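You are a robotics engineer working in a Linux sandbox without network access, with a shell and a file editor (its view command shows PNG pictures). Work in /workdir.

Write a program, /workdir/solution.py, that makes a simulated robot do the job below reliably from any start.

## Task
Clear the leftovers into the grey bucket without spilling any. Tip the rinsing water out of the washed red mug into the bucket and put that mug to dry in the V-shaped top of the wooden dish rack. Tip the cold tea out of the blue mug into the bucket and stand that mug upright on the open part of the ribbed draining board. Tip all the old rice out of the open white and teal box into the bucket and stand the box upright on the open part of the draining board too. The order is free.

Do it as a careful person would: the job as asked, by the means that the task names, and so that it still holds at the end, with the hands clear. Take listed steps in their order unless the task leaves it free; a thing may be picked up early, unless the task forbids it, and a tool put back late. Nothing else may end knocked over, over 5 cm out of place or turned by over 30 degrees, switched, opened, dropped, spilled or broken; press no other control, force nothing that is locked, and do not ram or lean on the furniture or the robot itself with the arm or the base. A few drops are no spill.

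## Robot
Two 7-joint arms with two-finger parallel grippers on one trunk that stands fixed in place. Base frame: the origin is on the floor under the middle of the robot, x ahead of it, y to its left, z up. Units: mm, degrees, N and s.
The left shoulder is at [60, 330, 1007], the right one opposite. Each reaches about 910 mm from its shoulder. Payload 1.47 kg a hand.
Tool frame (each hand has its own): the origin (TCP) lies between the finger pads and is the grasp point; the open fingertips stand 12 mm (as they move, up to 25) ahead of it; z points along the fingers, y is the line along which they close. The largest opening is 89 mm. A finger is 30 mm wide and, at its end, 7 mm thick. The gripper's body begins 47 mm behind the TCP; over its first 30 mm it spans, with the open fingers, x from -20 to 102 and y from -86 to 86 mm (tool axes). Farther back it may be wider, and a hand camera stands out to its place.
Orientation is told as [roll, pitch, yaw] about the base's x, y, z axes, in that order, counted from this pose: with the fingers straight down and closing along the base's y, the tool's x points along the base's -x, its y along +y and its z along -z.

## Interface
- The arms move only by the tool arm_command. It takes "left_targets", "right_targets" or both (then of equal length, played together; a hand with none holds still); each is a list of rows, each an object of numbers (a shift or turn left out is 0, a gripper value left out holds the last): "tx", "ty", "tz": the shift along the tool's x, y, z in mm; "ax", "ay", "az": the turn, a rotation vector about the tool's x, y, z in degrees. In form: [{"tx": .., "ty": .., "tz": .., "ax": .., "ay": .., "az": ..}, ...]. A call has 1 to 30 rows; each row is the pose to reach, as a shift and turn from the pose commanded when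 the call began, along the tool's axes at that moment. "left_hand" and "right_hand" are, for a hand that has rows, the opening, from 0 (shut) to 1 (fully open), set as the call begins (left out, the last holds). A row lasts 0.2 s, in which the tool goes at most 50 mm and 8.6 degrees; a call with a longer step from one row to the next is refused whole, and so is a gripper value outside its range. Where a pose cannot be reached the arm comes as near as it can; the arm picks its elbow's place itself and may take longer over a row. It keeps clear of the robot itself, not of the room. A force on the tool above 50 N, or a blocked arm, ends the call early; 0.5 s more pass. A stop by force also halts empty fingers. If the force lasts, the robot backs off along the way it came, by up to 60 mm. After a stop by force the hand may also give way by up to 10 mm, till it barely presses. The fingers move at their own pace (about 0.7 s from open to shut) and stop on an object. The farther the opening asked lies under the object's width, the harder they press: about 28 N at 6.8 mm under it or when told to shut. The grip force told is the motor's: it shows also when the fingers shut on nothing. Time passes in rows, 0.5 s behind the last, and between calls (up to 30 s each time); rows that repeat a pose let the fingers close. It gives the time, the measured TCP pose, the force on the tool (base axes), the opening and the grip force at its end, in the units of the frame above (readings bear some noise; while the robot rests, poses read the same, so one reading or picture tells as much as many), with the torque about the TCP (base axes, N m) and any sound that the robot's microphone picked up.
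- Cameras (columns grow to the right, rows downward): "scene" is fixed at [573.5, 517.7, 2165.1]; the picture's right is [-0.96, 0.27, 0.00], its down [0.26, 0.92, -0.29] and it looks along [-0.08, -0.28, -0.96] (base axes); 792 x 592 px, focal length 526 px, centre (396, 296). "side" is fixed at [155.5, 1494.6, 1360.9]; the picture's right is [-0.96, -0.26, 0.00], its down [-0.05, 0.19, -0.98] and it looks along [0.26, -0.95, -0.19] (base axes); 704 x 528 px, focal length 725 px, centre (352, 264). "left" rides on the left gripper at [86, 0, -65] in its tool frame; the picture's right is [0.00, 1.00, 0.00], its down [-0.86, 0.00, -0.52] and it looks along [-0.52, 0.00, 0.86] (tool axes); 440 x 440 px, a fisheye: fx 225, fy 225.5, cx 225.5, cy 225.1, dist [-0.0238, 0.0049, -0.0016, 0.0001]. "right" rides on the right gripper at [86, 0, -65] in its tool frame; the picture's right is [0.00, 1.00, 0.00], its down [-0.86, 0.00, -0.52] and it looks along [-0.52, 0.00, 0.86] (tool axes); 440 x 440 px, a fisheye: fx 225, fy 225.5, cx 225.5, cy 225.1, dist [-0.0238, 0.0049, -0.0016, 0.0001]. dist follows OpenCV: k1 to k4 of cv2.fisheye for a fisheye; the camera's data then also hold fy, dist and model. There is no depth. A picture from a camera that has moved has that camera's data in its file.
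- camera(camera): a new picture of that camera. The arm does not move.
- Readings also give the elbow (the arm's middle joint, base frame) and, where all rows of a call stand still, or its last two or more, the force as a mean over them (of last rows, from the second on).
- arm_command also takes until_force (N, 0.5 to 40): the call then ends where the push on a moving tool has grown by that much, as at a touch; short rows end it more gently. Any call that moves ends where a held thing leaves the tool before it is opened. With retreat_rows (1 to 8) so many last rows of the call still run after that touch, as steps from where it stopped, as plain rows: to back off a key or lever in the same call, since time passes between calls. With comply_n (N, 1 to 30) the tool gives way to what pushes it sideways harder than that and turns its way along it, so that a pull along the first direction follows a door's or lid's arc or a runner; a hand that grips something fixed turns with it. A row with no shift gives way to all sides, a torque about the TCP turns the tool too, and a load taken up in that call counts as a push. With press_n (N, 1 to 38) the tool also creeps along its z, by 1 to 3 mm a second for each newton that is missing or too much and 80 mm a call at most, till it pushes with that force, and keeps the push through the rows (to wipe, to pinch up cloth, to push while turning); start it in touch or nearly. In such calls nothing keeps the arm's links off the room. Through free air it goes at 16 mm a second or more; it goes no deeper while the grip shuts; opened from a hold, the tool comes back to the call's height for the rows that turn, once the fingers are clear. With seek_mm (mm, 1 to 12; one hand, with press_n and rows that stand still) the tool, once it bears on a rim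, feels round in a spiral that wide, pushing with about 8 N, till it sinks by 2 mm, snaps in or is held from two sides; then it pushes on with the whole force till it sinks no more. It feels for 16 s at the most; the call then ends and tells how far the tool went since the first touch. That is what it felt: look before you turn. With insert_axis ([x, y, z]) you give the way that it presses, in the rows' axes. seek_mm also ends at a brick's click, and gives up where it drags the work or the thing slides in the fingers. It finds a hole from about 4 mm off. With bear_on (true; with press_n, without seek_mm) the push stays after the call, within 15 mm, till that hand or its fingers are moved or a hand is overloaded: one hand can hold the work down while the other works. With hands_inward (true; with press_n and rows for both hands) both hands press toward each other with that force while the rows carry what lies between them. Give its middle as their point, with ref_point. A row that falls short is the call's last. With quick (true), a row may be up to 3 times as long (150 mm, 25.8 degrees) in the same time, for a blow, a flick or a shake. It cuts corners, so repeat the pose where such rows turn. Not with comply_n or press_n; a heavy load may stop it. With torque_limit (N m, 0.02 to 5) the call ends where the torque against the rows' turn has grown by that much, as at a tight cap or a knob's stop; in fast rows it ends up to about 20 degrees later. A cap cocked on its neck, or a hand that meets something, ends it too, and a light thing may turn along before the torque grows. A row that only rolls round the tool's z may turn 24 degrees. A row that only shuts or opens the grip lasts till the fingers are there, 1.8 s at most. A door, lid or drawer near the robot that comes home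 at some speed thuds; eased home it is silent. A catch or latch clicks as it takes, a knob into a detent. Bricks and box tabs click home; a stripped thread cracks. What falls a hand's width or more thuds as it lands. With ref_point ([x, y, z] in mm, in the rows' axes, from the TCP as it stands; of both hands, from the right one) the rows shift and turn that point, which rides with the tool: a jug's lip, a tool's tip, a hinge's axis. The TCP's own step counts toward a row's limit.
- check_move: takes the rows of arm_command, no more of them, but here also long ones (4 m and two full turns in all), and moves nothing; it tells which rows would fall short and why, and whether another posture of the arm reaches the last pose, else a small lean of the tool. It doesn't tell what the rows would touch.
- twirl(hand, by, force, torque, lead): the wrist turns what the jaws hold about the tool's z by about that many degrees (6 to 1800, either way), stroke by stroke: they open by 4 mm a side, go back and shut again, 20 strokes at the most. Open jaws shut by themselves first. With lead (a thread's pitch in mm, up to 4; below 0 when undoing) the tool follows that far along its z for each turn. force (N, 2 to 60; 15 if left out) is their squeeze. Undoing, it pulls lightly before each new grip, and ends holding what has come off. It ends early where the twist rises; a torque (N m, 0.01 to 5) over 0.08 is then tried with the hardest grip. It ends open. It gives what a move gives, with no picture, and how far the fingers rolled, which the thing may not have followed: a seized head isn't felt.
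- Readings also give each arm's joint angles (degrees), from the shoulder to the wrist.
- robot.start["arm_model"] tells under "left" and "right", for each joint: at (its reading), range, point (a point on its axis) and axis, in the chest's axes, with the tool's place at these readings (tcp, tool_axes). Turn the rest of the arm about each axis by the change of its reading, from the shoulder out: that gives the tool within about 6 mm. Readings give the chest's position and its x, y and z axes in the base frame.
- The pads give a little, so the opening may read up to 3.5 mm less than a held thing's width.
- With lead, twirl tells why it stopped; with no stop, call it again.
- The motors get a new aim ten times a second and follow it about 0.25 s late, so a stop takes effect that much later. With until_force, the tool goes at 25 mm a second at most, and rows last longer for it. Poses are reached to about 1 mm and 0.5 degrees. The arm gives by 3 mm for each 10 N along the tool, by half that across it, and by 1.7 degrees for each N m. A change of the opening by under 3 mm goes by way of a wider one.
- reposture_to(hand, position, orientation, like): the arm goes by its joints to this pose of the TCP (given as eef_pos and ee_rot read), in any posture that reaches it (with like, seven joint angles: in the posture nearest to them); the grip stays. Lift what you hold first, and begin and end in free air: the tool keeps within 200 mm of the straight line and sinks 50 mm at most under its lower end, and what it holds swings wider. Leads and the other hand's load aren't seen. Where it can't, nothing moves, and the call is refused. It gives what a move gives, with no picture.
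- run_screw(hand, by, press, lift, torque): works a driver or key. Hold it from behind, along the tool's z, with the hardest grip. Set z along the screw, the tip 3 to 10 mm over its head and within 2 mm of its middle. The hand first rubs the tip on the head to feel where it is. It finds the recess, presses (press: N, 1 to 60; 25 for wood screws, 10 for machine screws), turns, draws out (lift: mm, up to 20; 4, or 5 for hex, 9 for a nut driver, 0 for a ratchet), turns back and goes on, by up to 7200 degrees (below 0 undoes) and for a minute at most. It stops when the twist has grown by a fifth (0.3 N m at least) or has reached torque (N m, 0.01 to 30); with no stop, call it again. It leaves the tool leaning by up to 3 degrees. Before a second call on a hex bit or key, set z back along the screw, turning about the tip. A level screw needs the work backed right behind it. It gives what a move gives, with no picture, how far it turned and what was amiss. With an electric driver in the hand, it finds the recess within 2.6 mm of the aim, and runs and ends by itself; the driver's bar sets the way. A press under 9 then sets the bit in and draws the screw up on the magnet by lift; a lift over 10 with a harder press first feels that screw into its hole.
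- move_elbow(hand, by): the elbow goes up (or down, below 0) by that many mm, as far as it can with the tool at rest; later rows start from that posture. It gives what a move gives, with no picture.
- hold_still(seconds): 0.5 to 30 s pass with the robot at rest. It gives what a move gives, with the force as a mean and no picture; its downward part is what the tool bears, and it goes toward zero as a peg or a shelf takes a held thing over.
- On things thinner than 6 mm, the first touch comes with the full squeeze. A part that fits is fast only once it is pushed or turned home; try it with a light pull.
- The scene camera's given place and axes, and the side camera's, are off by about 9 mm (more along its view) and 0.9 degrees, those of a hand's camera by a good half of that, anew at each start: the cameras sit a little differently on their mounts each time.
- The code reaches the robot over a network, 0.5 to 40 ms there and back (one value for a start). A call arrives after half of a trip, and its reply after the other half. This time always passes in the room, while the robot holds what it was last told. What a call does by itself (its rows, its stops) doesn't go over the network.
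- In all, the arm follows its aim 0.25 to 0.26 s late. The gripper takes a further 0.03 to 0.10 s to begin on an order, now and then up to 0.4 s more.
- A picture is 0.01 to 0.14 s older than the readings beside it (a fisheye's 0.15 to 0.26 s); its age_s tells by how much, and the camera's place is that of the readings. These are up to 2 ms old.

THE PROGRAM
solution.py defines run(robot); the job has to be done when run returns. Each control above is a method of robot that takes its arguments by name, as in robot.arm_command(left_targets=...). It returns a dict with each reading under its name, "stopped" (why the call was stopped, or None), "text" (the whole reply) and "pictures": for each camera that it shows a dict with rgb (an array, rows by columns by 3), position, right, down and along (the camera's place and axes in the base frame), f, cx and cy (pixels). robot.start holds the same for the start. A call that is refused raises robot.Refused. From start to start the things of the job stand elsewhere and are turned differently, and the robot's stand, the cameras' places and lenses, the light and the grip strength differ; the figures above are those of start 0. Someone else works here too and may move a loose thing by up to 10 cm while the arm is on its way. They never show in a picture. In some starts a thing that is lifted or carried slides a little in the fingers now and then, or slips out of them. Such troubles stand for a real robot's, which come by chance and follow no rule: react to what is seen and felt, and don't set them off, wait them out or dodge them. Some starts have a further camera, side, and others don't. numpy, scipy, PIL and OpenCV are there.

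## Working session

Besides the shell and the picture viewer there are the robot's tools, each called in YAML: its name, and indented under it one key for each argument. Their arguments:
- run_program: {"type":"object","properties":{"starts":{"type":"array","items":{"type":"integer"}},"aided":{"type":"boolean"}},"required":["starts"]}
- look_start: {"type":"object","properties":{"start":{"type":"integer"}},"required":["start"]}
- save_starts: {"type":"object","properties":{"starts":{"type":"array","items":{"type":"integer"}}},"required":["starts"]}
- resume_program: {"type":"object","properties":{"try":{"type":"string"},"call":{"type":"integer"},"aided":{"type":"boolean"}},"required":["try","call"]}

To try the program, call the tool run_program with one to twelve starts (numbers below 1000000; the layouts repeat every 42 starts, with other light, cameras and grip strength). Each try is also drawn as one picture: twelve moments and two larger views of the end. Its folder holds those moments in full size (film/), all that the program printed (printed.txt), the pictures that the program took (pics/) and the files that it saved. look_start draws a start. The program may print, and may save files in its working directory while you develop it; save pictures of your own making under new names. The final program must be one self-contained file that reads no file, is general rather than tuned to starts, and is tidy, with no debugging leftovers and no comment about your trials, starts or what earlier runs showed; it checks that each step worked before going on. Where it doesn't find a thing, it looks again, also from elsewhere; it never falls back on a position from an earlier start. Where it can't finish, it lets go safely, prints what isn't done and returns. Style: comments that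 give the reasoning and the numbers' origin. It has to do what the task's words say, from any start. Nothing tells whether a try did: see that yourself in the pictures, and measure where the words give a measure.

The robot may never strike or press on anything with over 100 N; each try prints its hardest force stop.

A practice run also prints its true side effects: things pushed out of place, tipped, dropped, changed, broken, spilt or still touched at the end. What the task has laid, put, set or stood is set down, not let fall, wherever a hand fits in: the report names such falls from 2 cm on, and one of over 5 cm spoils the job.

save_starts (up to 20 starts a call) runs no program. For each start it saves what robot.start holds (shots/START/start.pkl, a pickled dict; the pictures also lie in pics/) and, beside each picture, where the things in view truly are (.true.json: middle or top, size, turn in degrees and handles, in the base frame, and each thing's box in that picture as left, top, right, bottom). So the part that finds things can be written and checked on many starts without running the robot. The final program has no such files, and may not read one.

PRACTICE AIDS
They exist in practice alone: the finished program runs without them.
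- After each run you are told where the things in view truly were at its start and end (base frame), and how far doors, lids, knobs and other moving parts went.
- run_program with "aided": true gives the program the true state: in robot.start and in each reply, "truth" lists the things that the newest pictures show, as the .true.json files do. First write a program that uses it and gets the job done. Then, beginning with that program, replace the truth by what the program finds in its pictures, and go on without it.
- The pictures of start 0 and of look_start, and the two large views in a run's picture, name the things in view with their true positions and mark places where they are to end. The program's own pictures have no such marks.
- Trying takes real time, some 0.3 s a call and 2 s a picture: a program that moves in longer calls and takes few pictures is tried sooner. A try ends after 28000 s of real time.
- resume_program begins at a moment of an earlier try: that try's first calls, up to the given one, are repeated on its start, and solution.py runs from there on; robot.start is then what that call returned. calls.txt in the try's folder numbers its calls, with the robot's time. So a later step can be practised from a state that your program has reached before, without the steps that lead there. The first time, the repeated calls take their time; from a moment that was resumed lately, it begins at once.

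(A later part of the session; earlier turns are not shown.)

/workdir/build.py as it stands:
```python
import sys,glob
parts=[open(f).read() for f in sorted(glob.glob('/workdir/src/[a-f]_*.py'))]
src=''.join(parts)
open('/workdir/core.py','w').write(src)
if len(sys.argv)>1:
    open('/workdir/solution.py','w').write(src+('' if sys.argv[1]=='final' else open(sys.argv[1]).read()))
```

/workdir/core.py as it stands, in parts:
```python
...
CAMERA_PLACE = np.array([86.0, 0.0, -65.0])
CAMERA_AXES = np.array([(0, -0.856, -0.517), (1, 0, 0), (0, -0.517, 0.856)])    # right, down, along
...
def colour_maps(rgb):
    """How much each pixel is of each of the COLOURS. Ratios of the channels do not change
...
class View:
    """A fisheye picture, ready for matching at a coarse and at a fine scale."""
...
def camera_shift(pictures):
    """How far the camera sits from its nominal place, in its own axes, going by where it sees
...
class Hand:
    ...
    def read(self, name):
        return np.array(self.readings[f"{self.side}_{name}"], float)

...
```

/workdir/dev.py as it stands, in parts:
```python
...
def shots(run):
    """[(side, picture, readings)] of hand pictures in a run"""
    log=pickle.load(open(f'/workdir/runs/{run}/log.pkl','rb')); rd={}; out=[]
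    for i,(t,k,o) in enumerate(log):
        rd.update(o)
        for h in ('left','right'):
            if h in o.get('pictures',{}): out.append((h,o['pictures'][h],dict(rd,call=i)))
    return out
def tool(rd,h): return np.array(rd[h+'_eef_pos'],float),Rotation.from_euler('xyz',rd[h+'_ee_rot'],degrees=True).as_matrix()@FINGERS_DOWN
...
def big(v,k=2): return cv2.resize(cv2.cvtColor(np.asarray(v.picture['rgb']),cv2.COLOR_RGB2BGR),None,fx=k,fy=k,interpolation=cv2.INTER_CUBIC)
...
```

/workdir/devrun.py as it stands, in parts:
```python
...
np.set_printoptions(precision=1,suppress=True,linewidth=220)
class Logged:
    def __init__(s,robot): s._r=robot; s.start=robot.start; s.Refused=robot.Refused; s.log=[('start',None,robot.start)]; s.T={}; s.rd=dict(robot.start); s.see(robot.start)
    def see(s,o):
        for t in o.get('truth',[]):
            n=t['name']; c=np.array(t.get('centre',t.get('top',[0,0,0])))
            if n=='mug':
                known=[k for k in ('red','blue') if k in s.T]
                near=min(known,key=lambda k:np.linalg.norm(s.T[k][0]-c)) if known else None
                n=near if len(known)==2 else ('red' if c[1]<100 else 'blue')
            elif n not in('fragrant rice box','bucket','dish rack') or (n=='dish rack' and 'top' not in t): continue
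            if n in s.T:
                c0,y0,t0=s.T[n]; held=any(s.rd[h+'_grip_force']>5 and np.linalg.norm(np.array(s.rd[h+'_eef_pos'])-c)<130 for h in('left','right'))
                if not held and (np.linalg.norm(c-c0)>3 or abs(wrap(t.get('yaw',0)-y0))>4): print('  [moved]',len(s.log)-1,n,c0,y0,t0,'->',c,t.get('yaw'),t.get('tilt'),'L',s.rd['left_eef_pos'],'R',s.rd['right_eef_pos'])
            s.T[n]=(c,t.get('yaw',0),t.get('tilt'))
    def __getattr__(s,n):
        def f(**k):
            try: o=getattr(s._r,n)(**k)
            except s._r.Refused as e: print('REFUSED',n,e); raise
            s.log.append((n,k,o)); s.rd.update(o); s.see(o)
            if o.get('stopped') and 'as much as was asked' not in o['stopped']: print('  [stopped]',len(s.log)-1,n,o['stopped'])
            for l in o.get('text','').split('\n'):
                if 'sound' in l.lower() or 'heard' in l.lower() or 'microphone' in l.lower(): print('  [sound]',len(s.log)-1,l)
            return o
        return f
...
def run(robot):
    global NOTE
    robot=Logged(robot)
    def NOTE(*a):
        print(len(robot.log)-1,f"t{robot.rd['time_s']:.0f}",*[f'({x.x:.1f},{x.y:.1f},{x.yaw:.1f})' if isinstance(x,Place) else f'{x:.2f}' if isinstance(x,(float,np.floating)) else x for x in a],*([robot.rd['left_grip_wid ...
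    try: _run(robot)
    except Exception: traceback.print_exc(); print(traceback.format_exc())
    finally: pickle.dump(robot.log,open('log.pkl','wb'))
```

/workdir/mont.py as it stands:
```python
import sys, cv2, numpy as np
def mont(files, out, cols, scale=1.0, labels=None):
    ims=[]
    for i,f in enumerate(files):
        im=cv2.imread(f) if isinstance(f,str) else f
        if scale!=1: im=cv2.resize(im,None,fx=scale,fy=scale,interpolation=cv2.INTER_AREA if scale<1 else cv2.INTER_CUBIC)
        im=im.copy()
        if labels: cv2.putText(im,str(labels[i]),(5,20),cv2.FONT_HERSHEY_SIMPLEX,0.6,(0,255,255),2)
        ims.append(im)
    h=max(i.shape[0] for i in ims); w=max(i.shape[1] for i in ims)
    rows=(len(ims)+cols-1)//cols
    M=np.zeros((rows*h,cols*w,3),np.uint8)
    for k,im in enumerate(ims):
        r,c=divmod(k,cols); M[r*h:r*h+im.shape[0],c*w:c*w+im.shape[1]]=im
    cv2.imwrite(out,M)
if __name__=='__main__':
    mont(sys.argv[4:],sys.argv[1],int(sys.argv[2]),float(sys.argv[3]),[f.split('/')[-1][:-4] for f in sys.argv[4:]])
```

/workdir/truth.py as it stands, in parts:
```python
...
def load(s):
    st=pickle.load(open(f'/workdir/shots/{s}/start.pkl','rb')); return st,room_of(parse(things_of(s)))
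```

```bash
cd /workdir && python3 - <<'E'
import pickle
log=pickle.load(open('runs/010_start2/log.pkl','rb'))
print([t for t in log[0][2]['truth'] if t['name']=='mug'])
s=open('devrun.py').read()
a=s.index("            if n=='mug':"); b=s.index("            elif n not in")
s=s[:a]+'''            if n=='mug':
                n='red' if c[1]<100 and 'red' not in s.T else 'blue' if c[1]>100 and 'blue' not in s.T else min([k for k in ('red','blue') if k in s.T and k not in used] or ['red'],key=lambda k:np.linalg.norm(s.T[k][0]-c)); used.append(n)
'''+s[b:]
s=s.replace("        for t in o.get('truth',[]):","        used=[]\n        for t in sorted(o.get('truth',[]),key=lambda t:min([np.linalg.norm(np.array(t.get('centre',[0,0,0]))-v[0]) for v in s.T.values()] or [0])):")
s=s.replace("class Logged:","import builtins\n_f=[]\ndef dprint(*a):\n    if not _f: _f.append(open('dev.txt','w'))\n    builtins.print(*a,file=_f[0],flush=True)\ndef print(*a): dprint(*a); builtins.print(*a)\nclass Logged:")
s=s.replace("print('  [","dprint('  [").replace("        print(len(robot","        dprint(len(robot").replace("traceback.print_exc(); ","")
open('devrun.py','w').write(s)
E
grep -v moved runs/010_start2/printed.txt; ls runs/010_start2 runs/010_start2/film; du -sh runs/010_start2; df -h . | tail -1
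```

```text
[{'name': 'mug', 'centre': [574.0, -190.0, 952.0], 'size': [116.0, 78.0, 95.0], 'yaw': -9.0, 'tilt': 1, 'foot_top_z': [904.0, 1000.0], 'handles': [[627.0, -198.0, 960.0]]}, {'name': 'mug', 'centre': [410.0, 511.0, 951.0], 'size': [116.0, 78.0, 95.0], 'yaw': 27.0, 'tilt': 0, 'foot_top_z': [904.0, 999.0], 'handles': [[458.0, 536.0, 959.0]]}]
31 t33 shift [-0.8 -2.1 -4.3] 0.76
31 t33 shift [-0.2  2.1 10.1] 0.74
31 t33 sink (303.6,356.0,0.1) 0.79
31 t33 bucket (574.5,98.3,0.0) 0.35
31 t33 rack (624.5,-485.2,-7.9) 0.58
31 t33 find red mug (559.4,-184.2,-9.0) 0.43 1.76
31 t33 find blue mug (394.3,500.1,27.0) 0.34 1.86
31 t33 find rice box (548.3,460.6,98.2) 0.44
31 t33 plan red mug [  0.   0.   0.  73. 140.] -0.46 ['take', 'hoist', 'shift', 'stand']
37 t71 find red mug (556.8,-186.9,-9.0) 0.42 0.37
41 t82 stage hoist 88.5 79.2
43 t92 stage shift 88.5 79.2
45 t99 down [0.6 0.3 0.5] 88.5 79.2
51 t109 find red mug (582.4,-251.9,-84.0) 0.11 -0.45
56 t115 find red mug (549.2,-174.9,148.5) 0.20 1.51
60 t120 find red mug (550.2,-176.3,148.5) 0.29 2.19
60 t120 plan red mug [ 46.   0.   7.  76. 190.] -0.01 ['take', 'lift', 'to_bucket', 'tip', 'to_rack', 'lay']
63 t128 find red mug (550.2,-177.1,150.0) 0.37 1.13
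67 t139 stage lift 88.5 79.3
68 t143 stage to_bucket 88.5 79.3
70 t144 bucket (585.5,99.7,0.0) 0.39
74 t161 stage tip 88.5 79.3
77 t172 stage to_rack 88.5 79.3
79 t174 rack (548.8,-478.2,-7.3) 0.27
81 t182 down [ 0.1 -0.5  3.7] 88.5 79.3
90 t199 lying [-15.  -10.6 178.   -1.6] 0.46
94 t203 lying [-18.4   2.4 189.4   0.8] 0.44
96 t207 plan blue mug [ 46.   0.   4.  76. -15.] 0.13 ['take', 'lift', 'to_bucket', 'tip', 'right', 'to_board', 'stand']
100 t215 find blue mug (394.7,502.7,27.0) 0.35 0.46
104 t227 stage lift 79.4 89.1
105 t232 stage to_bucket 78.4 89.1
107 t233 bucket (583.6,98.6,0.0) 0.37
111 t248 stage tip 78.4 89.1
116 t263 stage right 78.4 89.1
117 t266 stage to_board 77.7 89.1
119 t273 down [ 0.6 -0.2  6.1] 77.7 89.1
125 t282 find blue mug (609.5,-202.6,-39.0) 0.37 0.06
125 t282 plan rice box [ 70.   0.  30. 135.   0.] -0.16 ['take', 'lift', 'to_bucket', 'tip', 'right', 'to_board', 'stand']
130 t292 find rice box (547.6,466.3,99.0) 0.51
134 t304 stage lift 46.9 89.1
135 t309 stage to_bucket 46.9 89.1
137 t310 bucket (598.1,152.9,0.0) 0.02
141 t326 stage tip 46.9 89.1
146 t341 stage right 46.9 89.1
147 t344 stage to_board 46.9 89.1
149 t352 down [0.7 0.6 0.7] 46.9 89.1
157 t366 find rice box (498.7,-170.5,164.2) 0.52
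The red mug is emptied and in its place.
The blue mug is emptied and in its place.
The rice box is emptied and in its place.
runs/010_start2:
calls.txt
film
film.png
log.pkl
pics
printed.txt
solution.py

runs/010_start2/film:
00_0s.png
01_17s.png
02_33s.png
03_87s.png
04_106s.png
05_127s.png
06_153s.png
07_182s.png
08_217s.png
09_275s.png
10_326s.png
11_375s.png
30M	runs/010_start2
/dev/vda        252G  2.0G   80G   3% /
```

View /workdir/runs/010_start2/film.png

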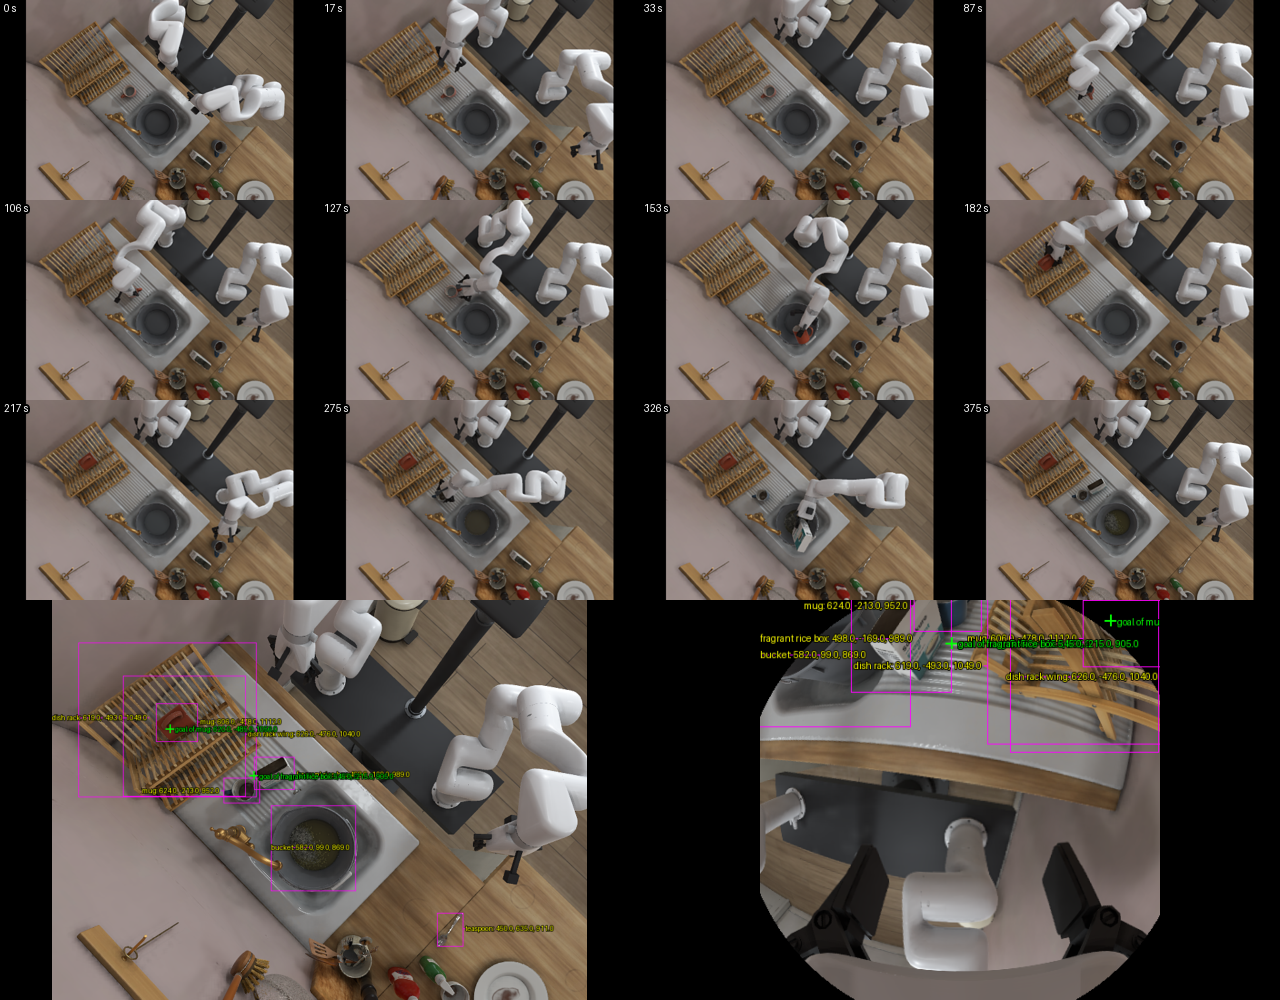

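```bash
cd /workdir && cat >> dev.py <<'E'
def run_views(run):
    """{call: view} of a full run, calibrated from its survey"""
    S=shots(run)[2:]; sh={h:camera_shift([p for k,p,rd in S[:8] if k==h]) for h in ('left','right')}; V={}
    for h,p,rd in S:
        tcp,ax=tool(rd,h); A=ax@CAMERA_AXES; v=View(p,tcp+ax@CAMERA_PLACE+A@sh[h],A); v.side=h; v.rd=rd; V[rd['call']]=v
    return V
def cmap(v):
    m=colour_maps(np.asarray(v.picture['rgb'])); C=np.array([(0,0,255),(255,0,0),(200,255,0),(0,140,200),(200,200,200),(60,0,60)])
    return np.clip(m@C,0,255).astype(np.uint8)
E
cat > t2.py <<'E'
from dev import *
V=run_views('010_start2'); print(list(V))
L=[51,56,60,79,90,100,125,137]
mont([big(V[c],1) for c in L[:4]]+[cmap(V[c]) for c in L[:4]]+[big(V[c],1) for c in L[4:]]+[cmap(V[c]) for c in L[4:]],'v/a.png',4,0.85,L[:4]*2+L[4:]*2)
E
python3 t2.py
```

```text
[6, 10, 13, 17, 20, 25, 28, 31, 37, 51, 56, 60, 63, 70, 79, 90, 94, 100, 107, 125, 130, 137, 157]
```

View /workdir/v/a.png

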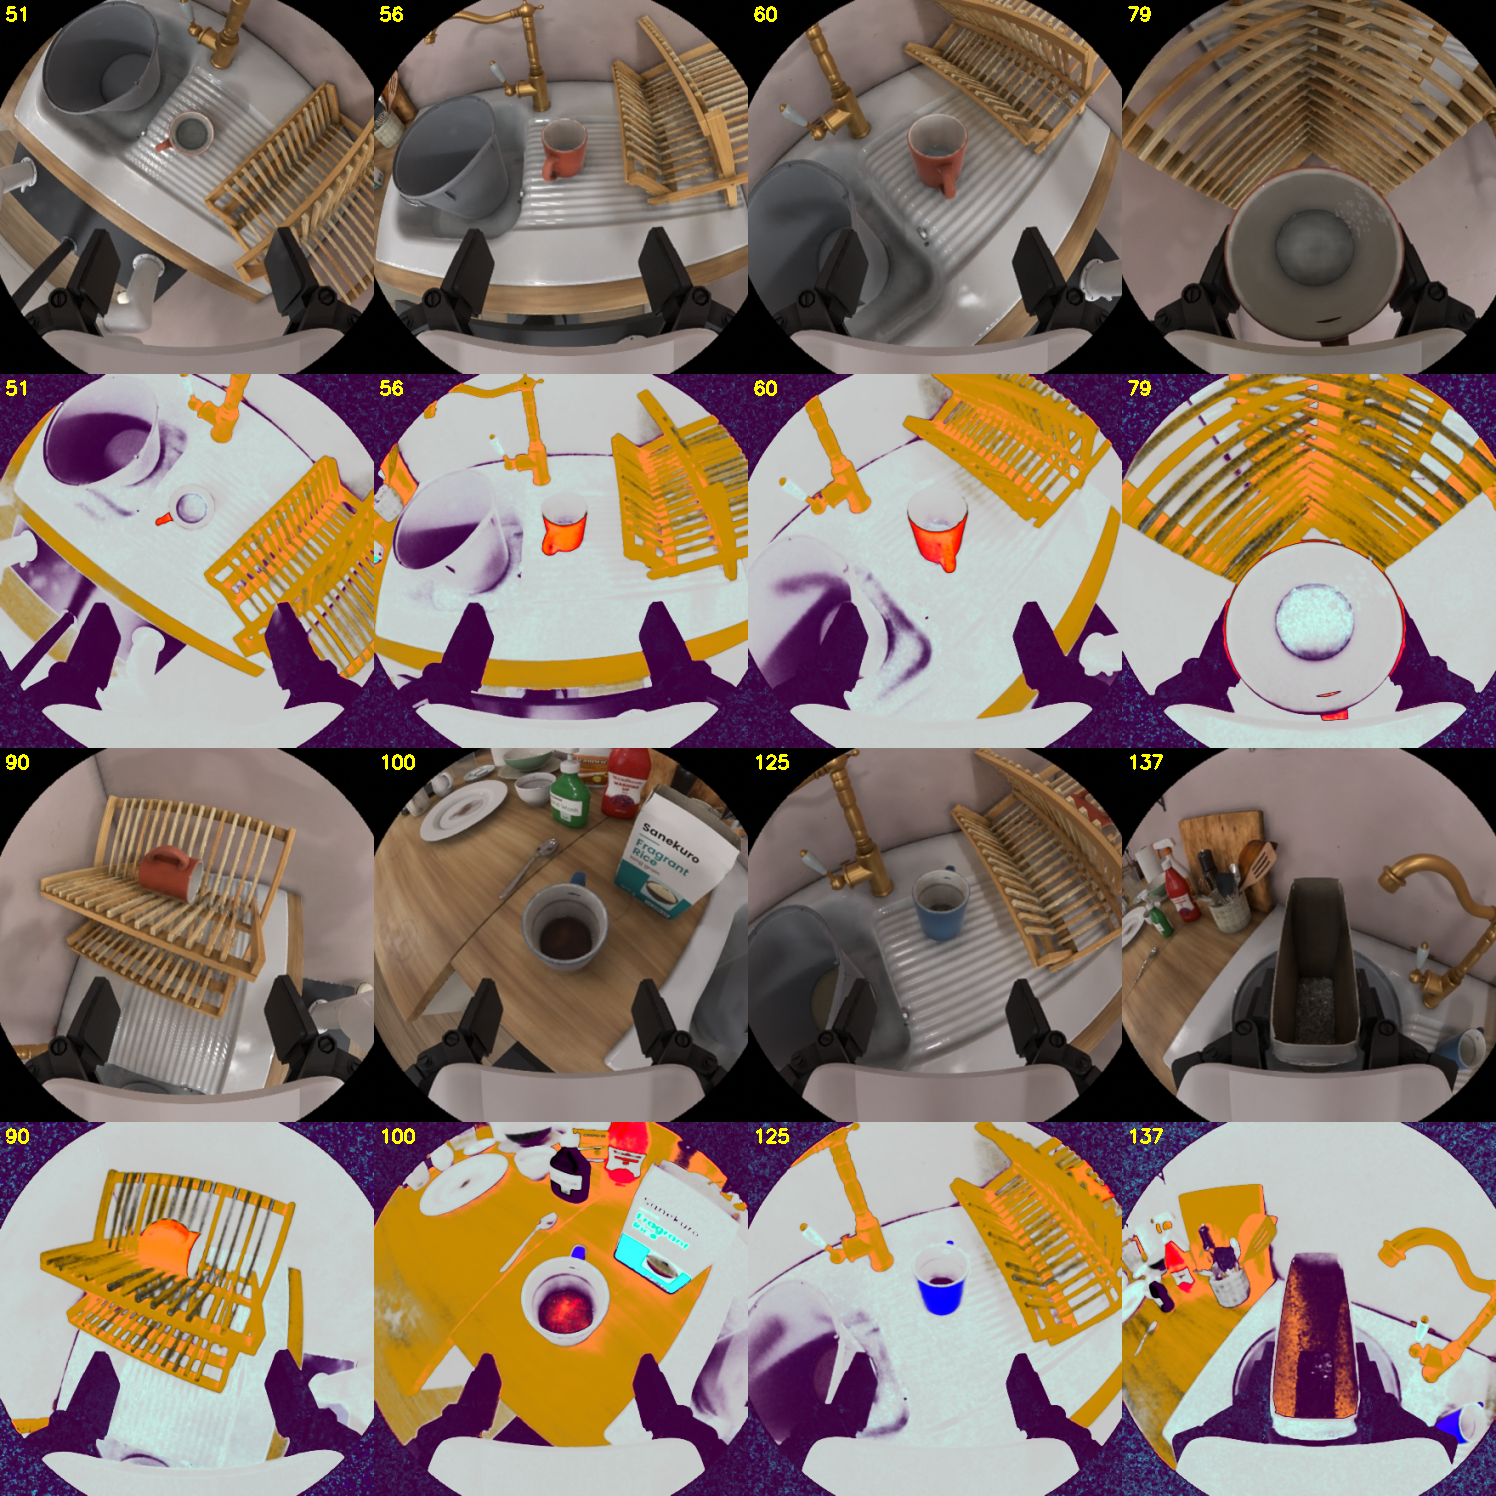

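```bash
cd /workdir && python3 build.py devrun.py && python3 -c "import solution"
```

```text
(no output)
```

run_program:
  starts: [0,4,5,6,7,8,9,10,11,12]
  aided: true

```text
start 0: the program ran to its end; ended at 422 s after 218 calls; force stops 0; side effects: none; picture: runs/011_start0/film.png
truly, at the start (base frame, mm): mug middle [684.0, -52.0, 951.0], turned 111.0 degrees; bucket middle [597.0, 191.0, 869.0], turned -90.0 degrees; dish rack top [671.0, -411.0, 1056.0], turned -90.0 degrees; mug middle [421.0, 595.0, 951.0], turned 140.0 degrees; draining board top [595.0, -115.0, 905.0], turned -90.0 degrees; fragrant rice box middle [573.0, 656.0, 989.0], turned 176.0 degrees; bucket handle middle [465.0, 191.0, 975.0], turned to 93.0 degrees (shut 93.0, open -93.0); dish rack middle [671.0, -419.0, 1049.0], turned -90.0 degrees; dish rack wing middle [676.0, -401.0, 1040.0], turned to -0.0 degrees (shut 72.0, open 0.0)
truly, at the end (base frame, mm): mug middle [599.0, -419.0, 1107.0], turned -91.0 degrees; bucket middle [597.0, 191.0, 869.0], turned -90.0 degrees; dish rack top [671.0, -411.0, 1056.0], turned -90.0 degrees; mug middle [644.0, -126.0, 952.0], turned 164.0 degrees; draining board top [595.0, -115.0, 905.0], turned -90.0 degrees; fragrant rice box middle [517.0, -94.0, 989.0], turned 90.0 degrees; bucket handle middle [465.0, 191.0, 975.0], turned to 93.0 degrees (shut 93.0, open -93.0)
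truly, parts that move: bucket handle turns from 93 (shut) to -93 (open) degrees: 93 at the start, 93 to 93 on the way, 93 at the end; dish rack wing turns from 72 (shut) to 0 (open) degrees: -0 at the start, -0 to -0 on the way, -0 at the end; cup shelf turns from 85 (shut) to 0 (open) degrees: -0 at the start, -0 to -0 on the way, -0 at the end; tap spout turns from 0 (shut) to 40 (open) degrees: -0 at the start, -0 to -0 on the way, -0 at the end; tap lever turns from 0 (shut) to 30 (open) degrees: 0 at the start, 0 to 0 on the way, 0 at the end; tap heat collar turns from 0 (shut) to 70 (open) degrees: 0 at the start, 0 to 0 on the way, 0 at the end; soap dispenser pump slides from 0 (shut) to 13 (open) mm: -0 at the start, -0 to -0 on the way, -0 at the end; pepper mill head turns from 0 (shut) to 360 (open) degrees: -0 at the start, -0 to -0 on the way, -0 at the end
REFUSED reposture_to it found no way there; nothing moved
Stopped: it found no way there; nothing moved
The red mug is emptied but not in its place.
The blue mug is emptied and in its place.
The rice box is emptied and in its place.

start 4: the program ran to its end; ended at 374 s after 163 calls; force stops 0; side effects: none; picture: runs/011_start4/film.png
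truly, at the start (base frame, mm): mug middle [467.0, -155.0, 952.0], turned -124.0 degrees; bucket middle [497.0, 191.0, 869.0], turned -90.0 degrees; dish rack top [557.0, -408.0, 1056.0], turned -93.0 degrees; mug middle [342.0, 605.0, 951.0], turned 19.0 degrees; draining board top [495.0, -115.0, 905.0], turned -90.0 degrees; fragrant rice box middle [471.0, 615.0, 989.0], turned -84.0 degrees; bucket handle middle [365.0, 191.0, 975.0], turned to 93.0 degrees (shut 93.0, open -93.0); tap spout middle [664.0, 40.0, 1160.0], turned to -0.0 degrees (shut 0.0, open 40.0); tap lever middle [681.0, 59.0, 1010.0], turned to 0.0 degrees (shut 0.0, open 30.0); cup shelf middle [572.0, -265.0, 965.0], turned to -0.0 degrees (shut 85.0, open 0.0); tap heat collar middle [681.0, 28.0, 975.0], turned to 0.0 degrees (shut 0.0, open 70.0)
truly, at the end (base frame, mm): mug middle [484.0, -397.0, 1112.0], turned 71.0 degrees; bucket middle [497.0, 191.0, 869.0], turned -90.0 degrees; dish rack top [557.0, -408.0, 1056.0], turned -93.0 degrees; mug middle [577.0, -140.0, 952.0], turned -46.0 degrees; draining board top [495.0, -115.0, 905.0], turned -90.0 degrees; fragrant rice box middle [436.0, -93.0, 989.0], turned 104.0 degrees; dish rack middle [557.0, -416.0, 1049.0], turned -93.0 degrees; dish rack wing middle [563.0, -398.0, 1040.0], turned to -0.0 degrees (shut 72.0, open 0.0); bucket handle middle [365.0, 191.0, 975.0], turned to 93.0 degrees (shut 93.0, open -93.0); cup shelf middle [572.0, -265.0, 965.0], turned to -0.0 degrees (shut 85.0, open 0.0)
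truly, parts that move: bucket handle turns from 93 (shut) to -93 (open) degrees: 93 at the start, 93 to 93 on the way, 93 at the end; tap spout turns from 0 (shut) to 40 (open) degrees: -0 at the start, -0 to -0 on the way, -0 at the end; tap lever turns from 0 (shut) to 30 (open) degrees: 0 at the start, 0 to 0 on the way, 0 at the end; cup shelf turns from 85 (shut) to 0 (open) degrees: -0 at the start, -0 to -0 on the way, -0 at the end; tap heat collar turns from 0 (shut) to 70 (open) degrees: 0 at the start, 0 to 0 on the way, 0 at the end; soap dispenser pump slides from 0 (shut) to 13 (open) mm: -0 at the start, -0 to -0 on the way, -0 at the end; dish rack wing turns from 72 (shut) to 0 (open) degrees: -0 at the start, -0 to -0 on the way, -0 at the end; pepper mill head turns from 0 (shut) to 360 (open) degrees: -0 at the start, -0 to -0 on the way, -0 at the end
The rice box is not where it was.
The red mug is emptied and in its place.
The blue mug is emptied and in its place.
The rice box is emptied and in its place.

start 5: the program ran to its end; ended at 375 s after 166 calls; force stops 0; side effects: none; picture: runs/011_start5/film.png
truly, at the start (base frame, mm): mug middle [669.0, -185.0, 953.0], turned -34.0 degrees; bucket middle [597.0, 191.0, 869.0], turned -90.0 degrees; dish rack top [671.0, -411.0, 1056.0], turned -90.0 degrees; mug middle [421.0, 535.0, 951.0], turned 99.0 degrees; draining board top [595.0, -115.0, 905.0], turned -90.0 degrees; fragrant rice box middle [548.0, 567.0, 989.0], turned -133.0 degrees; bucket handle middle [465.0, 191.0, 975.0], turned to 93.0 degrees (shut 93.0, open -93.0); dish rack middle [671.0, -419.0, 1049.0], turned -90.0 degrees; dish rack wing middle [676.0, -401.0, 1040.0], turned to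 -0.0 degrees (shut 72.0, open 0.0)
truly, at the end (base frame, mm): mug middle [657.0, -408.0, 1112.0], turned -78.0 degrees; bucket middle [597.0, 191.0, 869.0], turned -90.0 degrees; dish rack top [671.0, -411.0, 1056.0], turned -90.0 degrees; mug middle [682.0, -123.0, 952.0], turned 11.0 degrees; draining board top [595.0, -115.0, 905.0], turned -90.0 degrees; fragrant rice box middle [538.0, -91.0, 989.0], turned 105.0 degrees; bucket handle middle [465.0, 191.0, 975.0], turned to 93.0 degrees (shut 93.0, open -93.0)
truly, parts that move: bucket handle turns from 93 (shut) to -93 (open) degrees: 93 at the start, 93 to 93 on the way, 93 at the end; dish rack wing turns from 72 (shut) to 0 (open) degrees: -0 at the start, -0 to -0 on the way, -0 at the end; cup shelf turns from 85 (shut) to 0 (open) degrees: -0 at the start, -0 to -0 on the way, -0 at the end; tap spout turns from 0 (shut) to 40 (open) degrees: -0 at the start, -0 to -0 on the way, -0 at the end; tap lever turns from 0 (shut) to 30 (open) degrees: 0 at the start, 0 to 0 on the way, 0 at the end; tap heat collar turns from 0 (shut) to 70 (open) degrees: 0 at the start, 0 to 0 on the way, 0 at the end; soap dispenser pump slides from 0 (shut) to 13 (open) mm: -0 at the start, -0 to -0 on the way, -0 at the end; pepper mill head turns from 0 (shut) to 360 (open) degrees: -0 at the start, -0 to -0 on the way, -0 at the end
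The red mug is emptied and in its place.
The blue mug is emptied and in its place.
The rice box is emptied and in its place.

start 6: the program ran to its end; ended at 374 s after 163 calls; force stops 0; side effects: none; picture: runs/011_start6/film.png
truly, at the start (base frame, mm): mug middle [618.0, -116.0, 951.0], turned -53.0 degrees; bucket middle [547.0, 141.0, 869.0], turned -90.0 degrees; dish rack top [555.0, -453.0, 1059.0], turned -81.0 degrees; mug middle [324.0, 563.0, 951.0], turned 11.0 degrees; draining board top [545.0, -165.0, 905.0], turned -90.0 degrees; fragrant rice box middle [508.0, 565.0, 989.0], turned 56.0 degrees; bucket handle middle [415.0, 141.0, 975.0], turned to 93.0 degrees (shut 93.0, open -93.0); tap spout middle [714.0, -10.0, 1160.0], turned to -0.0 degrees (shut 0.0, open 40.0)
truly, at the end (base frame, mm): mug middle [484.0, -466.0, 1114.0], turned -77.0 degrees; bucket middle [547.0, 141.0, 869.0], turned -90.0 degrees; dish rack top [555.0, -453.0, 1059.0], turned -81.0 degrees; mug middle [631.0, -173.0, 952.0], turned -31.0 degrees; draining board top [545.0, -165.0, 905.0], turned -90.0 degrees; fragrant rice box middle [487.0, -147.0, 989.0], turned -89.0 degrees; cup shelf middle [539.0, -311.0, 968.0], turned to -0.0 degrees (shut 85.0, open 0.0); dish rack wing middle [558.0, -442.0, 1043.0], turned to -0.0 degrees (shut 72.0, open 0.0); dish rack middle [556.0, -461.0, 1052.0], turned -81.0 degrees; bucket handle middle [415.0, 141.0, 975.0], turned to 93.0 degrees (shut 93.0, open -93.0)
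truly, parts that move: bucket handle turns from 93 (shut) to -93 (open) degrees: 93 at the start, 93 to 93 on the way, 93 at the end; tap spout turns from 0 (shut) to 40 (open) degrees: -0 at the start, -0 to -0 on the way, -0 at the end; soap dispenser pump slides from 0 (shut) to 13 (open) mm: -0 at the start, -0 to -0 on the way, -0 at the end; cup shelf turns from 85 (shut) to 0 (open) degrees: -0 at the start, -0 to -0 on the way, -0 at the end; dish rack wing turns from 72 (shut) to 0 (open) degrees: -0 at the start, -0 to -0 on the way, -0 at the end; tap lever turns from 0 (shut) to 30 (open) degrees: 0 at the start, 0 to 0 on the way, 0 at the end; tap heat collar turns from 0 (shut) to 70 (open) degrees: 0 at the start, 0 to 0 on the way, 0 at the end; pepper mill head turns from 0 (shut) to 360 (open) degrees: -0 at the start, -0 to -0 on the way, -0 at the end
The red mug is emptied and in its place.
The blue mug is emptied and in its place.
The rice box is emptied and in its place.

start 7: the program ran to its end; ended at 365 s after 156 calls; force stops 0; side effects: none; picture: runs/011_start7/film.png
truly, at the start (base frame, mm): mug middle [638.0, -160.0, 952.0], turned -64.0 degrees; bucket middle [568.0, 127.0, 869.0], turned -89.0 degrees; dish rack top [630.0, -407.0, 1056.0], turned -91.0 degrees; mug middle [325.0, 555.0, 951.0], turned 45.0 degrees; draining board top [545.0, -165.0, 905.0], turned -90.0 degrees; fragrant rice box middle [551.0, 496.0, 989.0], turned -53.0 degrees; dish rack middle [630.0, -415.0, 1049.0], turned -91.0 degrees; dish rack wing middle [635.0, -397.0, 1040.0], turned to -0.0 degrees (shut 72.0, open 0.0); bucket handle middle [435.0, 124.0, 975.0], turned to 93.0 degrees (shut 93.0, open -93.0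)
truly, at the end (base frame, mm): mug middle [525.0, -405.0, 1110.0], turned -90.0 degrees; bucket middle [568.0, 127.0, 869.0], turned -89.0 degrees; dish rack top [630.0, -407.0, 1056.0], turned -91.0 degrees; mug middle [601.0, -124.0, 952.0], turned 150.0 degrees; draining board top [545.0, -165.0, 905.0], turned -90.0 degrees; fragrant rice box middle [469.0, -142.0, 989.0], turned -90.0 degrees; dish rack middle [630.0, -415.0, 1049.0], turned -91.0 degrees; dish rack wing middle [635.0, -397.0, 1040.0], turned to -0.0 degrees (shut 72.0, open 0.0)
truly, parts that move: dish rack wing turns from 72 (shut) to 0 (open) degrees: -0 at the start, -0 to -0 on the way, -0 at the end; bucket handle turns from 93 (shut) to -93 (open) degrees: 93 at the start, 93 to 93 on the way, 93 at the end; soap dispenser pump slides from 0 (shut) to 13 (open) mm: -0 at the start, -0 to -0 on the way, -0 at the end; cup shelf turns from 85 (shut) to 0 (open) degrees: -0 at the start, -0 to -0 on the way, -0 at the end; tap spout turns from 0 (shut) to 40 (open) degrees: -0 at the start, -0 to -0 on the way, -0 at the end; tap lever turns from 0 (shut) to 30 (open) degrees: 0 at the start, 0 to 0 on the way, 0 at the end; tap heat collar turns from 0 (shut) to 70 (open) degrees: 0 at the start, 0 to 0 on the way, 0 at the end; pepper mill head turns from 0 (shut) to 360 (open) degrees: -0 at the start, -0 to -0 on the way, -0 at the end
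The red mug is emptied and in its place.
The blue mug is emptied and in its place.
The rice box is emptied and in its place.

start 8: the program ran to its end; ended at 451 s after 195 calls; force stops 0; side effects: none; picture: runs/011_start8/film.png
truly, at the start (base frame, mm): mug middle [479.0, -154.0, 952.0], turned 43.0 degrees; bucket middle [547.0, 141.0, 869.0], turned -90.0 degrees; dish rack top [621.0, -461.0, 1056.0], turned -90.0 degrees; mug middle [336.0, 540.0, 951.0], turned -168.0 degrees; draining board top [545.0, -165.0, 905.0], turned -90.0 degrees; fragrant rice box middle [554.0, 606.0, 989.0], turned 154.0 degrees; bucket handle middle [414.0, 141.0, 975.0], turned to 93.0 degrees (shut 93.0, open -93.0); tap spout middle [714.0, -10.0, 1160.0], turned to -0.0 degrees (shut 0.0, open 40.0)
truly, at the end (base frame, mm): mug middle [479.0, -154.0, 952.0], turned 43.0 degrees; bucket middle [547.0, 141.0, 869.0], turned -90.0 degrees; dish rack top [621.0, -461.0, 1056.0], turned -90.0 degrees; mug middle [621.0, -142.0, 952.0], turned 135.0 degrees; fragrant rice box middle [548.0, -144.0, 989.0], turned 89.0 degrees; bucket handle middle [415.0, 141.0, 975.0], turned to 93.0 degrees (shut 93.0, open -93.0); dish rack wing middle [626.0, -451.0, 1040.0], turned to -0.0 degrees (shut 72.0, open 0.0); dish rack middle [621.0, -469.0, 1049.0], turned -90.0 degrees; cup shelf middle [629.0, -318.0, 965.0], turned to -0.0 degrees (shut 85.0, open 0.0)
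truly, parts that move: bucket handle turns from 93 (shut) to -93 (open) degrees: 93 at the start, 93 to 93 on the way, 93 at the end; tap spout turns from 0 (shut) to 40 (open) degrees: -0 at the start, -0 to -0 on the way, -0 at the end; soap dispenser pump slides from 0 (shut) to 13 (open) mm: -0 at the start, -0 to -0 on the way, -0 at the end; cup shelf turns from 85 (shut) to 0 (open) degrees: -0 at the start, -0 to -0 on the way, -0 at the end; dish rack wing turns from 72 (shut) to 0 (open) degrees: -0 at the start, -0 to -0 on the way, -0 at the end; tap lever turns from 0 (shut) to 30 (open) degrees: 0 at the start, 0 to 0 on the way, 0 at the end; tap heat collar turns from 0 (shut) to 70 (open) degrees: 0 at the start, 0 to 0 on the way, 0 at the end; pepper mill head turns from 0 (shut) to 360 (open) degrees: -0 at the start, -0 to -0 on the way, -0 at the end
The red mug is not where it was.
Stopped with the red mug: stopped (right hand): the arm was blocked; the commanded pose is now the measured one
REFUSED arm_command row 1 steps farther than a row can; nothing moved
Stopped: row 1 steps farther than a row can; nothing moved
The red mug is not where it was.
Stopped with the red mug: stopped (right hand): the arm was blocked; the commanded pose is now the measured one
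REFUSED arm_command row 1 steps farther than a row can; nothing moved
Stopped: row 1 steps farther than a row can; nothing moved
The red mug is not where it was.
The red mug is not where it was.
Stopped with the red mug: stopped (right hand): the arm was blocked (forearm on something outside); the commanded pose is now the measured one
REFUSED arm_command row 1 steps farther than a row can; nothing moved
Stopped: row 1 steps farther than a row can; nothing moved
The red mug is not where it was.
Stopped with the red mug: stopped (right hand): the arm was blocked; the commanded pose is now the measured one
REFUSED arm_command row 1 steps farther than a row can; nothing moved
Stopped: row 1 steps farther than a row can; nothing moved
The red mug is not emptied.
The blue mug is emptied and in its place.
The rice box is emptied and in its place.

start 9: the program ran to its end; ended at 325 s after 135 calls; force stops 0; side effects: tap spout was changed; picture: runs/011_start9/film.png
truly, at the start (base frame, mm): mug middle [529.0, -52.0, 951.0], turned -102.0 degrees; bucket middle [497.0, 191.0, 869.0], turned -90.0 degrees; dish rack top [571.0, -411.0, 1056.0], turned -90.0 degrees; mug middle [254.0, 663.0, 951.0], turned -58.0 degrees; draining board top [495.0, -115.0, 905.0], turned -90.0 degrees; fragrant rice box middle [424.0, 544.0, 989.0], turned -134.0 degrees; bucket handle middle [365.0, 191.0, 975.0], turned to 93.0 degrees (shut 93.0, open -93.0); tap spout middle [664.0, 40.0, 1160.0], turned to -0.0 degrees (shut 0.0, open 40.0); tap lever middle [681.0, 59.0, 1010.0], turned to 0.0 degrees (shut 0.0, open 30.0)
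truly, at the end (base frame, mm): mug middle [497.0, -398.0, 1110.0], turned 87.0 degrees; bucket middle [497.0, 191.0, 869.0], turned -90.0 degrees; dish rack top [571.0, -411.0, 1056.0], turned -90.0 degrees; mug middle [547.0, -136.0, 952.0], turned -164.0 degrees; draining board top [495.0, -115.0, 905.0], turned -90.0 degrees; fragrant rice box middle [450.0, -50.0, 989.0], turned 180.0 degrees; dish rack middle [571.0, -419.0, 1049.0], turned -90.0 degrees; bucket handle middle [365.0, 191.0, 975.0], turned to 93.0 degrees (shut 93.0, open -93.0); dish rack wing middle [576.0, -401.0, 1040.0], turned to -0.0 degrees (shut 72.0, open 0.0); cup shelf middle [579.0, -268.0, 965.0], turned to -0.0 degrees (shut 85.0, open 0.0)
truly, parts that move: bucket handle turns from 93 (shut) to -93 (open) degrees: 93 at the start, 93 to 93 on the way, 93 at the end; tap spout turns from 0 (shut) to 40 (open) degrees: -0 at the start, -0 to 13.1 on the way, 13.1 at the end; tap lever turns from 0 (shut) to 30 (open) degrees: 0 at the start, 0 to 0 on the way, 0 at the end; soap dispenser pump slides from 0 (shut) to 13 (open) mm: -0 at the start, -0 to -0 on the way, -0 at the end; cup shelf turns from 85 (shut) to 0 (open) degrees: -0 at the start, -0 to -0 on the way, -0 at the end; tap heat collar turns from 0 (shut) to 70 (open) degrees: 0 at the start, 0 to 0 on the way, 0 at the end; dish rack wing turns from 72 (shut) to 0 (open) degrees: -0 at the start, -0 to -0 on the way, -0 at the end
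The red mug is emptied and in its place.
The blue mug is emptied and in its place.
The rice box is emptied and in its place.

start 10: the program ran to its end; ended at 373 s after 159 calls; force stops 0; side effects: none; picture: runs/011_start10/film.png
truly, at the start (base frame, mm): mug middle [587.0, -211.0, 953.0], turned -76.0 degrees; bucket middle [547.0, 141.0, 869.0], turned -90.0 degrees; dish rack top [621.0, -461.0, 1056.0], turned -90.0 degrees; mug middle [338.0, 514.0, 951.0], turned -104.0 degrees; draining board top [545.0, -165.0, 905.0], turned -90.0 degrees; fragrant rice box middle [450.0, 587.0, 989.0], turned -78.0 degrees; bucket handle middle [414.0, 141.0, 975.0], turned to 93.0 degrees (shut 93.0, open -93.0); tap spout middle [714.0, -10.0, 1160.0], turned to -0.0 degrees (shut 0.0, open 40.0); tap lever middle [731.0, 9.0, 1010.0], turned to 0.0 degrees (shut 0.0, open 30.0); tap heat collar middle [731.0, -22.0, 975.0], turned to 0.0 degrees (shut 0.0, open 70.0)
truly, at the end (base frame, mm): mug middle [546.0, -446.0, 1108.0], turned 87.0 degrees; bucket middle [547.0, 141.0, 869.0], turned -90.0 degrees; dish rack top [621.0, -461.0, 1056.0], turned -90.0 degrees; mug middle [594.0, -176.0, 952.0], turned 152.0 degrees; draining board top [545.0, -165.0, 905.0], turned -90.0 degrees; fragrant rice box middle [466.0, -151.0, 989.0], turned 90.0 degrees; bucket handle middle [415.0, 141.0, 975.0], turned to 93.0 degrees (shut 93.0, open -93.0); dish rack wing middle [626.0, -451.0, 1040.0], turned to -0.0 degrees (shut 72.0, open 0.0); dish rack middle [621.0, -469.0, 1049.0], turned -90.0 degrees
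truly, parts that move: bucket handle turns from 93 (shut) to -93 (open) degrees: 93 at the start, 93 to 93 on the way, 93 at the end; tap spout turns from 0 (shut) to 40 (open) degrees: -0 at the start, -0 to -0 on the way, -0 at the end; tap lever turns from 0 (shut) to 30 (open) degrees: 0 at the start, 0 to 0 on the way, 0 at the end; tap heat collar turns from 0 (shut) to 70 (open) degrees: 0 at the start, 0 to 0 on the way, 0 at the end; soap dispenser pump slides from 0 (shut) to 13 (open) mm: -0 at the start, -0 to -0 on the way, -0 at the end; cup shelf turns from 85 (shut) to 0 (open) degrees: -0 at the start, -0 to -0 on the way, -0 at the end; dish rack wing turns from 72 (shut) to 0 (open) degrees: -0 at the start, -0 to -0 on the way, -0 at the end; pepper mill head turns from 0 (shut) to 360 (open) degrees: -0 at the start, -0 to -0 on the way, -0 at the end
The red mug is emptied and in its place.
The blue mug is emptied and in its place.
The rice box is emptied and in its place.

start 11: the program ran to its end; ended at 425 s after 173 calls; force stops 0; side effects: rice box tipped; picture: runs/011_start11/film.png
truly, at the start (base frame, mm): mug middle [449.0, -229.0, 953.0], turned -18.0 degrees; bucket middle [520.0, 145.0, 869.0], turned -3.0 degrees; dish rack top [571.0, -461.0, 1056.0], turned -90.0 degrees; mug middle [414.0, 491.0, 951.0], turned -106.0 degrees; draining board top [495.0, -165.0, 905.0], turned -90.0 degrees; fragrant rice box middle [274.0, 609.0, 989.0], turned 18.0 degrees; bucket handle middle [513.0, 12.0, 975.0], turned to 93.0 degrees (shut 93.0, open -93.0); tap spout middle [664.0, -10.0, 1160.0], turned to -0.0 degrees (shut 0.0, open 40.0); tap lever middle [681.0, 9.0, 1010.0], turned to 0.0 degrees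 (shut 0.0, open 30.0)
truly, at the end (base frame, mm): mug middle [531.0, -457.0, 1112.0], turned -38.0 degrees; bucket middle [525.0, 126.0, 869.0], turned 0.0 degrees; dish rack top [571.0, -461.0, 1056.0], turned -90.0 degrees; mug middle [549.0, -175.0, 952.0], turned 168.0 degrees; draining board top [495.0, -165.0, 905.0], turned -90.0 degrees; fragrant rice box middle [316.0, 485.0, 931.0], turned 28.0 degrees; dish rack wing middle [576.0, -451.0, 1040.0], turned to -0.0 degrees (shut 72.0, open 0.0); dish rack middle [571.0, -469.0, 1049.0], turned -90.0 degrees; cup shelf middle [579.0, -318.0, 965.0], turned to -0.0 degrees (shut 85.0, open 0.0); teaspoon middle [400.0, 685.0, 911.0], turned 5.0 degrees
truly, parts that move: bucket handle turns from 93 (shut) to -93 (open) degrees: 93 at the start, 93 to 93 on the way, 93 at the end; tap spout turns from 0 (shut) to 40 (open) degrees: -0 at the start, -0 to -0 on the way, -0 at the end; tap lever turns from 0 (shut) to 30 (open) degrees: 0 at the start, 0 to 0 on the way, 0 at the end; soap dispenser pump slides from 0 (shut) to 13 (open) mm: -0 at the start, -0 to -0 on the way, -0 at the end; tap heat collar turns from 0 (shut) to 70 (open) degrees: 0 at the start, 0 to 0 on the way, 0 at the end; cup shelf turns from 85 (shut) to 0 (open) degrees: -0 at the start, -0 to -0 on the way, -0 at the end; dish rack wing turns from 72 (shut) to 0 (open) degrees: -0 at the start, -0 to -0 on the way, -0 at the end; pepper mill head turns from 0 (shut) to 360 (open) degrees: -0 at the start, -0 to -0 on the way, -0 at the end
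The rice box is not where it was.
Stopped with the rice box: stopped in row 4 (left hand): the held thing left the tool; the commanded pose is now the measured one
The rice box is not where it was.
No way to take the rice box was found.
No way to take the rice box was found.
The red mug is emptied and in its place.
The blue mug is emptied and in its place.
The rice box is not emptied.

start 12: the program ran to its end; ended at 462 s after 200 calls; force stops 0; side effects: none; picture: runs/011_start12/film.png
truly, at the start (base frame, mm): mug middle [565.0, -213.0, 953.0], turned 27.0 degrees; bucket middle [547.0, 141.0, 869.0], turned -90.0 degrees; dish rack top [621.0, -461.0, 1056.0], turned -90.0 degrees; mug middle [412.0, 577.0, 951.0], turned -23.0 degrees; draining board top [545.0, -165.0, 905.0], turned -90.0 degrees; fragrant rice box middle [325.0, 437.0, 989.0], turned -4.0 degrees; bucket handle middle [414.0, 141.0, 975.0], turned to 93.0 degrees (shut 93.0, open -93.0); tap spout middle [714.0, -10.0, 1160.0], turned to -0.0 degrees (shut 0.0, open 40.0)
truly, at the end (base frame, mm): mug middle [516.0, -453.0, 1110.0], turned 83.0 degrees; bucket middle [547.0, 141.0, 869.0], turned -90.0 degrees; dish rack top [621.0, -461.0, 1056.0], turned -90.0 degrees; mug middle [629.0, -190.0, 952.0], turned -24.0 degrees; draining board top [545.0, -165.0, 905.0], turned -90.0 degrees; fragrant rice box middle [325.0, 437.0, 989.0], turned -4.0 degrees; bucket handle middle [414.0, 141.0, 975.0], turned to 93.0 degrees (shut 93.0, open -93.0); dish rack wing middle [626.0, -451.0, 1040.0], turned to -0.0 degrees (shut 72.0, open 0.0); dish rack middle [621.0, -469.0, 1049.0], turned -90.0 degrees
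truly, parts that move: bucket handle turns from 93 (shut) to -93 (open) degrees: 93 at the start, 93 to 93 on the way, 93 at the end; tap spout turns from 0 (shut) to 40 (open) degrees: -0 at the start, -0 to -0 on the way, -0 at the end; soap dispenser pump slides from 0 (shut) to 13 (open) mm: -0 at the start, -0 to -0 on the way, -0 at the end; cup shelf turns from 85 (shut) to 0 (open) degrees: -0 at the start, -0 to -0 on the way, -0 at the end; dish rack wing turns from 72 (shut) to 0 (open) degrees: -0 at the start, -0 to -0 on the way, -0 at the end; tap lever turns from 0 (shut) to 30 (open) degrees: 0 at the start, 0 to 0 on the way, 0 at the end; tap heat collar turns from 0 (shut) to 70 (open) degrees: 0 at the start, 0 to 0 on the way, 0 at the end; pepper mill head turns from 0 (shut) to 360 (open) degrees: -0 at the start, -0 to -0 on the way, -0 at the end
The rice box is not where it was.
The rice box is not where it was.
REFUSED reposture_to it found no way there; nothing moved
Stopped with the rice box: it found no way there; nothing moved
REFUSED arm_command row 1 steps farther than a row can; nothing moved
Stopped: row 1 steps farther than a row can; nothing moved
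The rice box is not where it was.
REFUSED reposture_to it found no way there; nothing moved
Stopped with the rice box: it found no way there; nothing moved
REFUSED reposture_to it found no way there; nothing moved
Stopped with the rice box: it found no way there; nothing moved
The rice box is not where it was.
The rice box is not where it was.
The rice box is not where it was.
The red mug is emptied and in its place.
The blue mug is emptied and in its place.
The rice box is not emptied.
```

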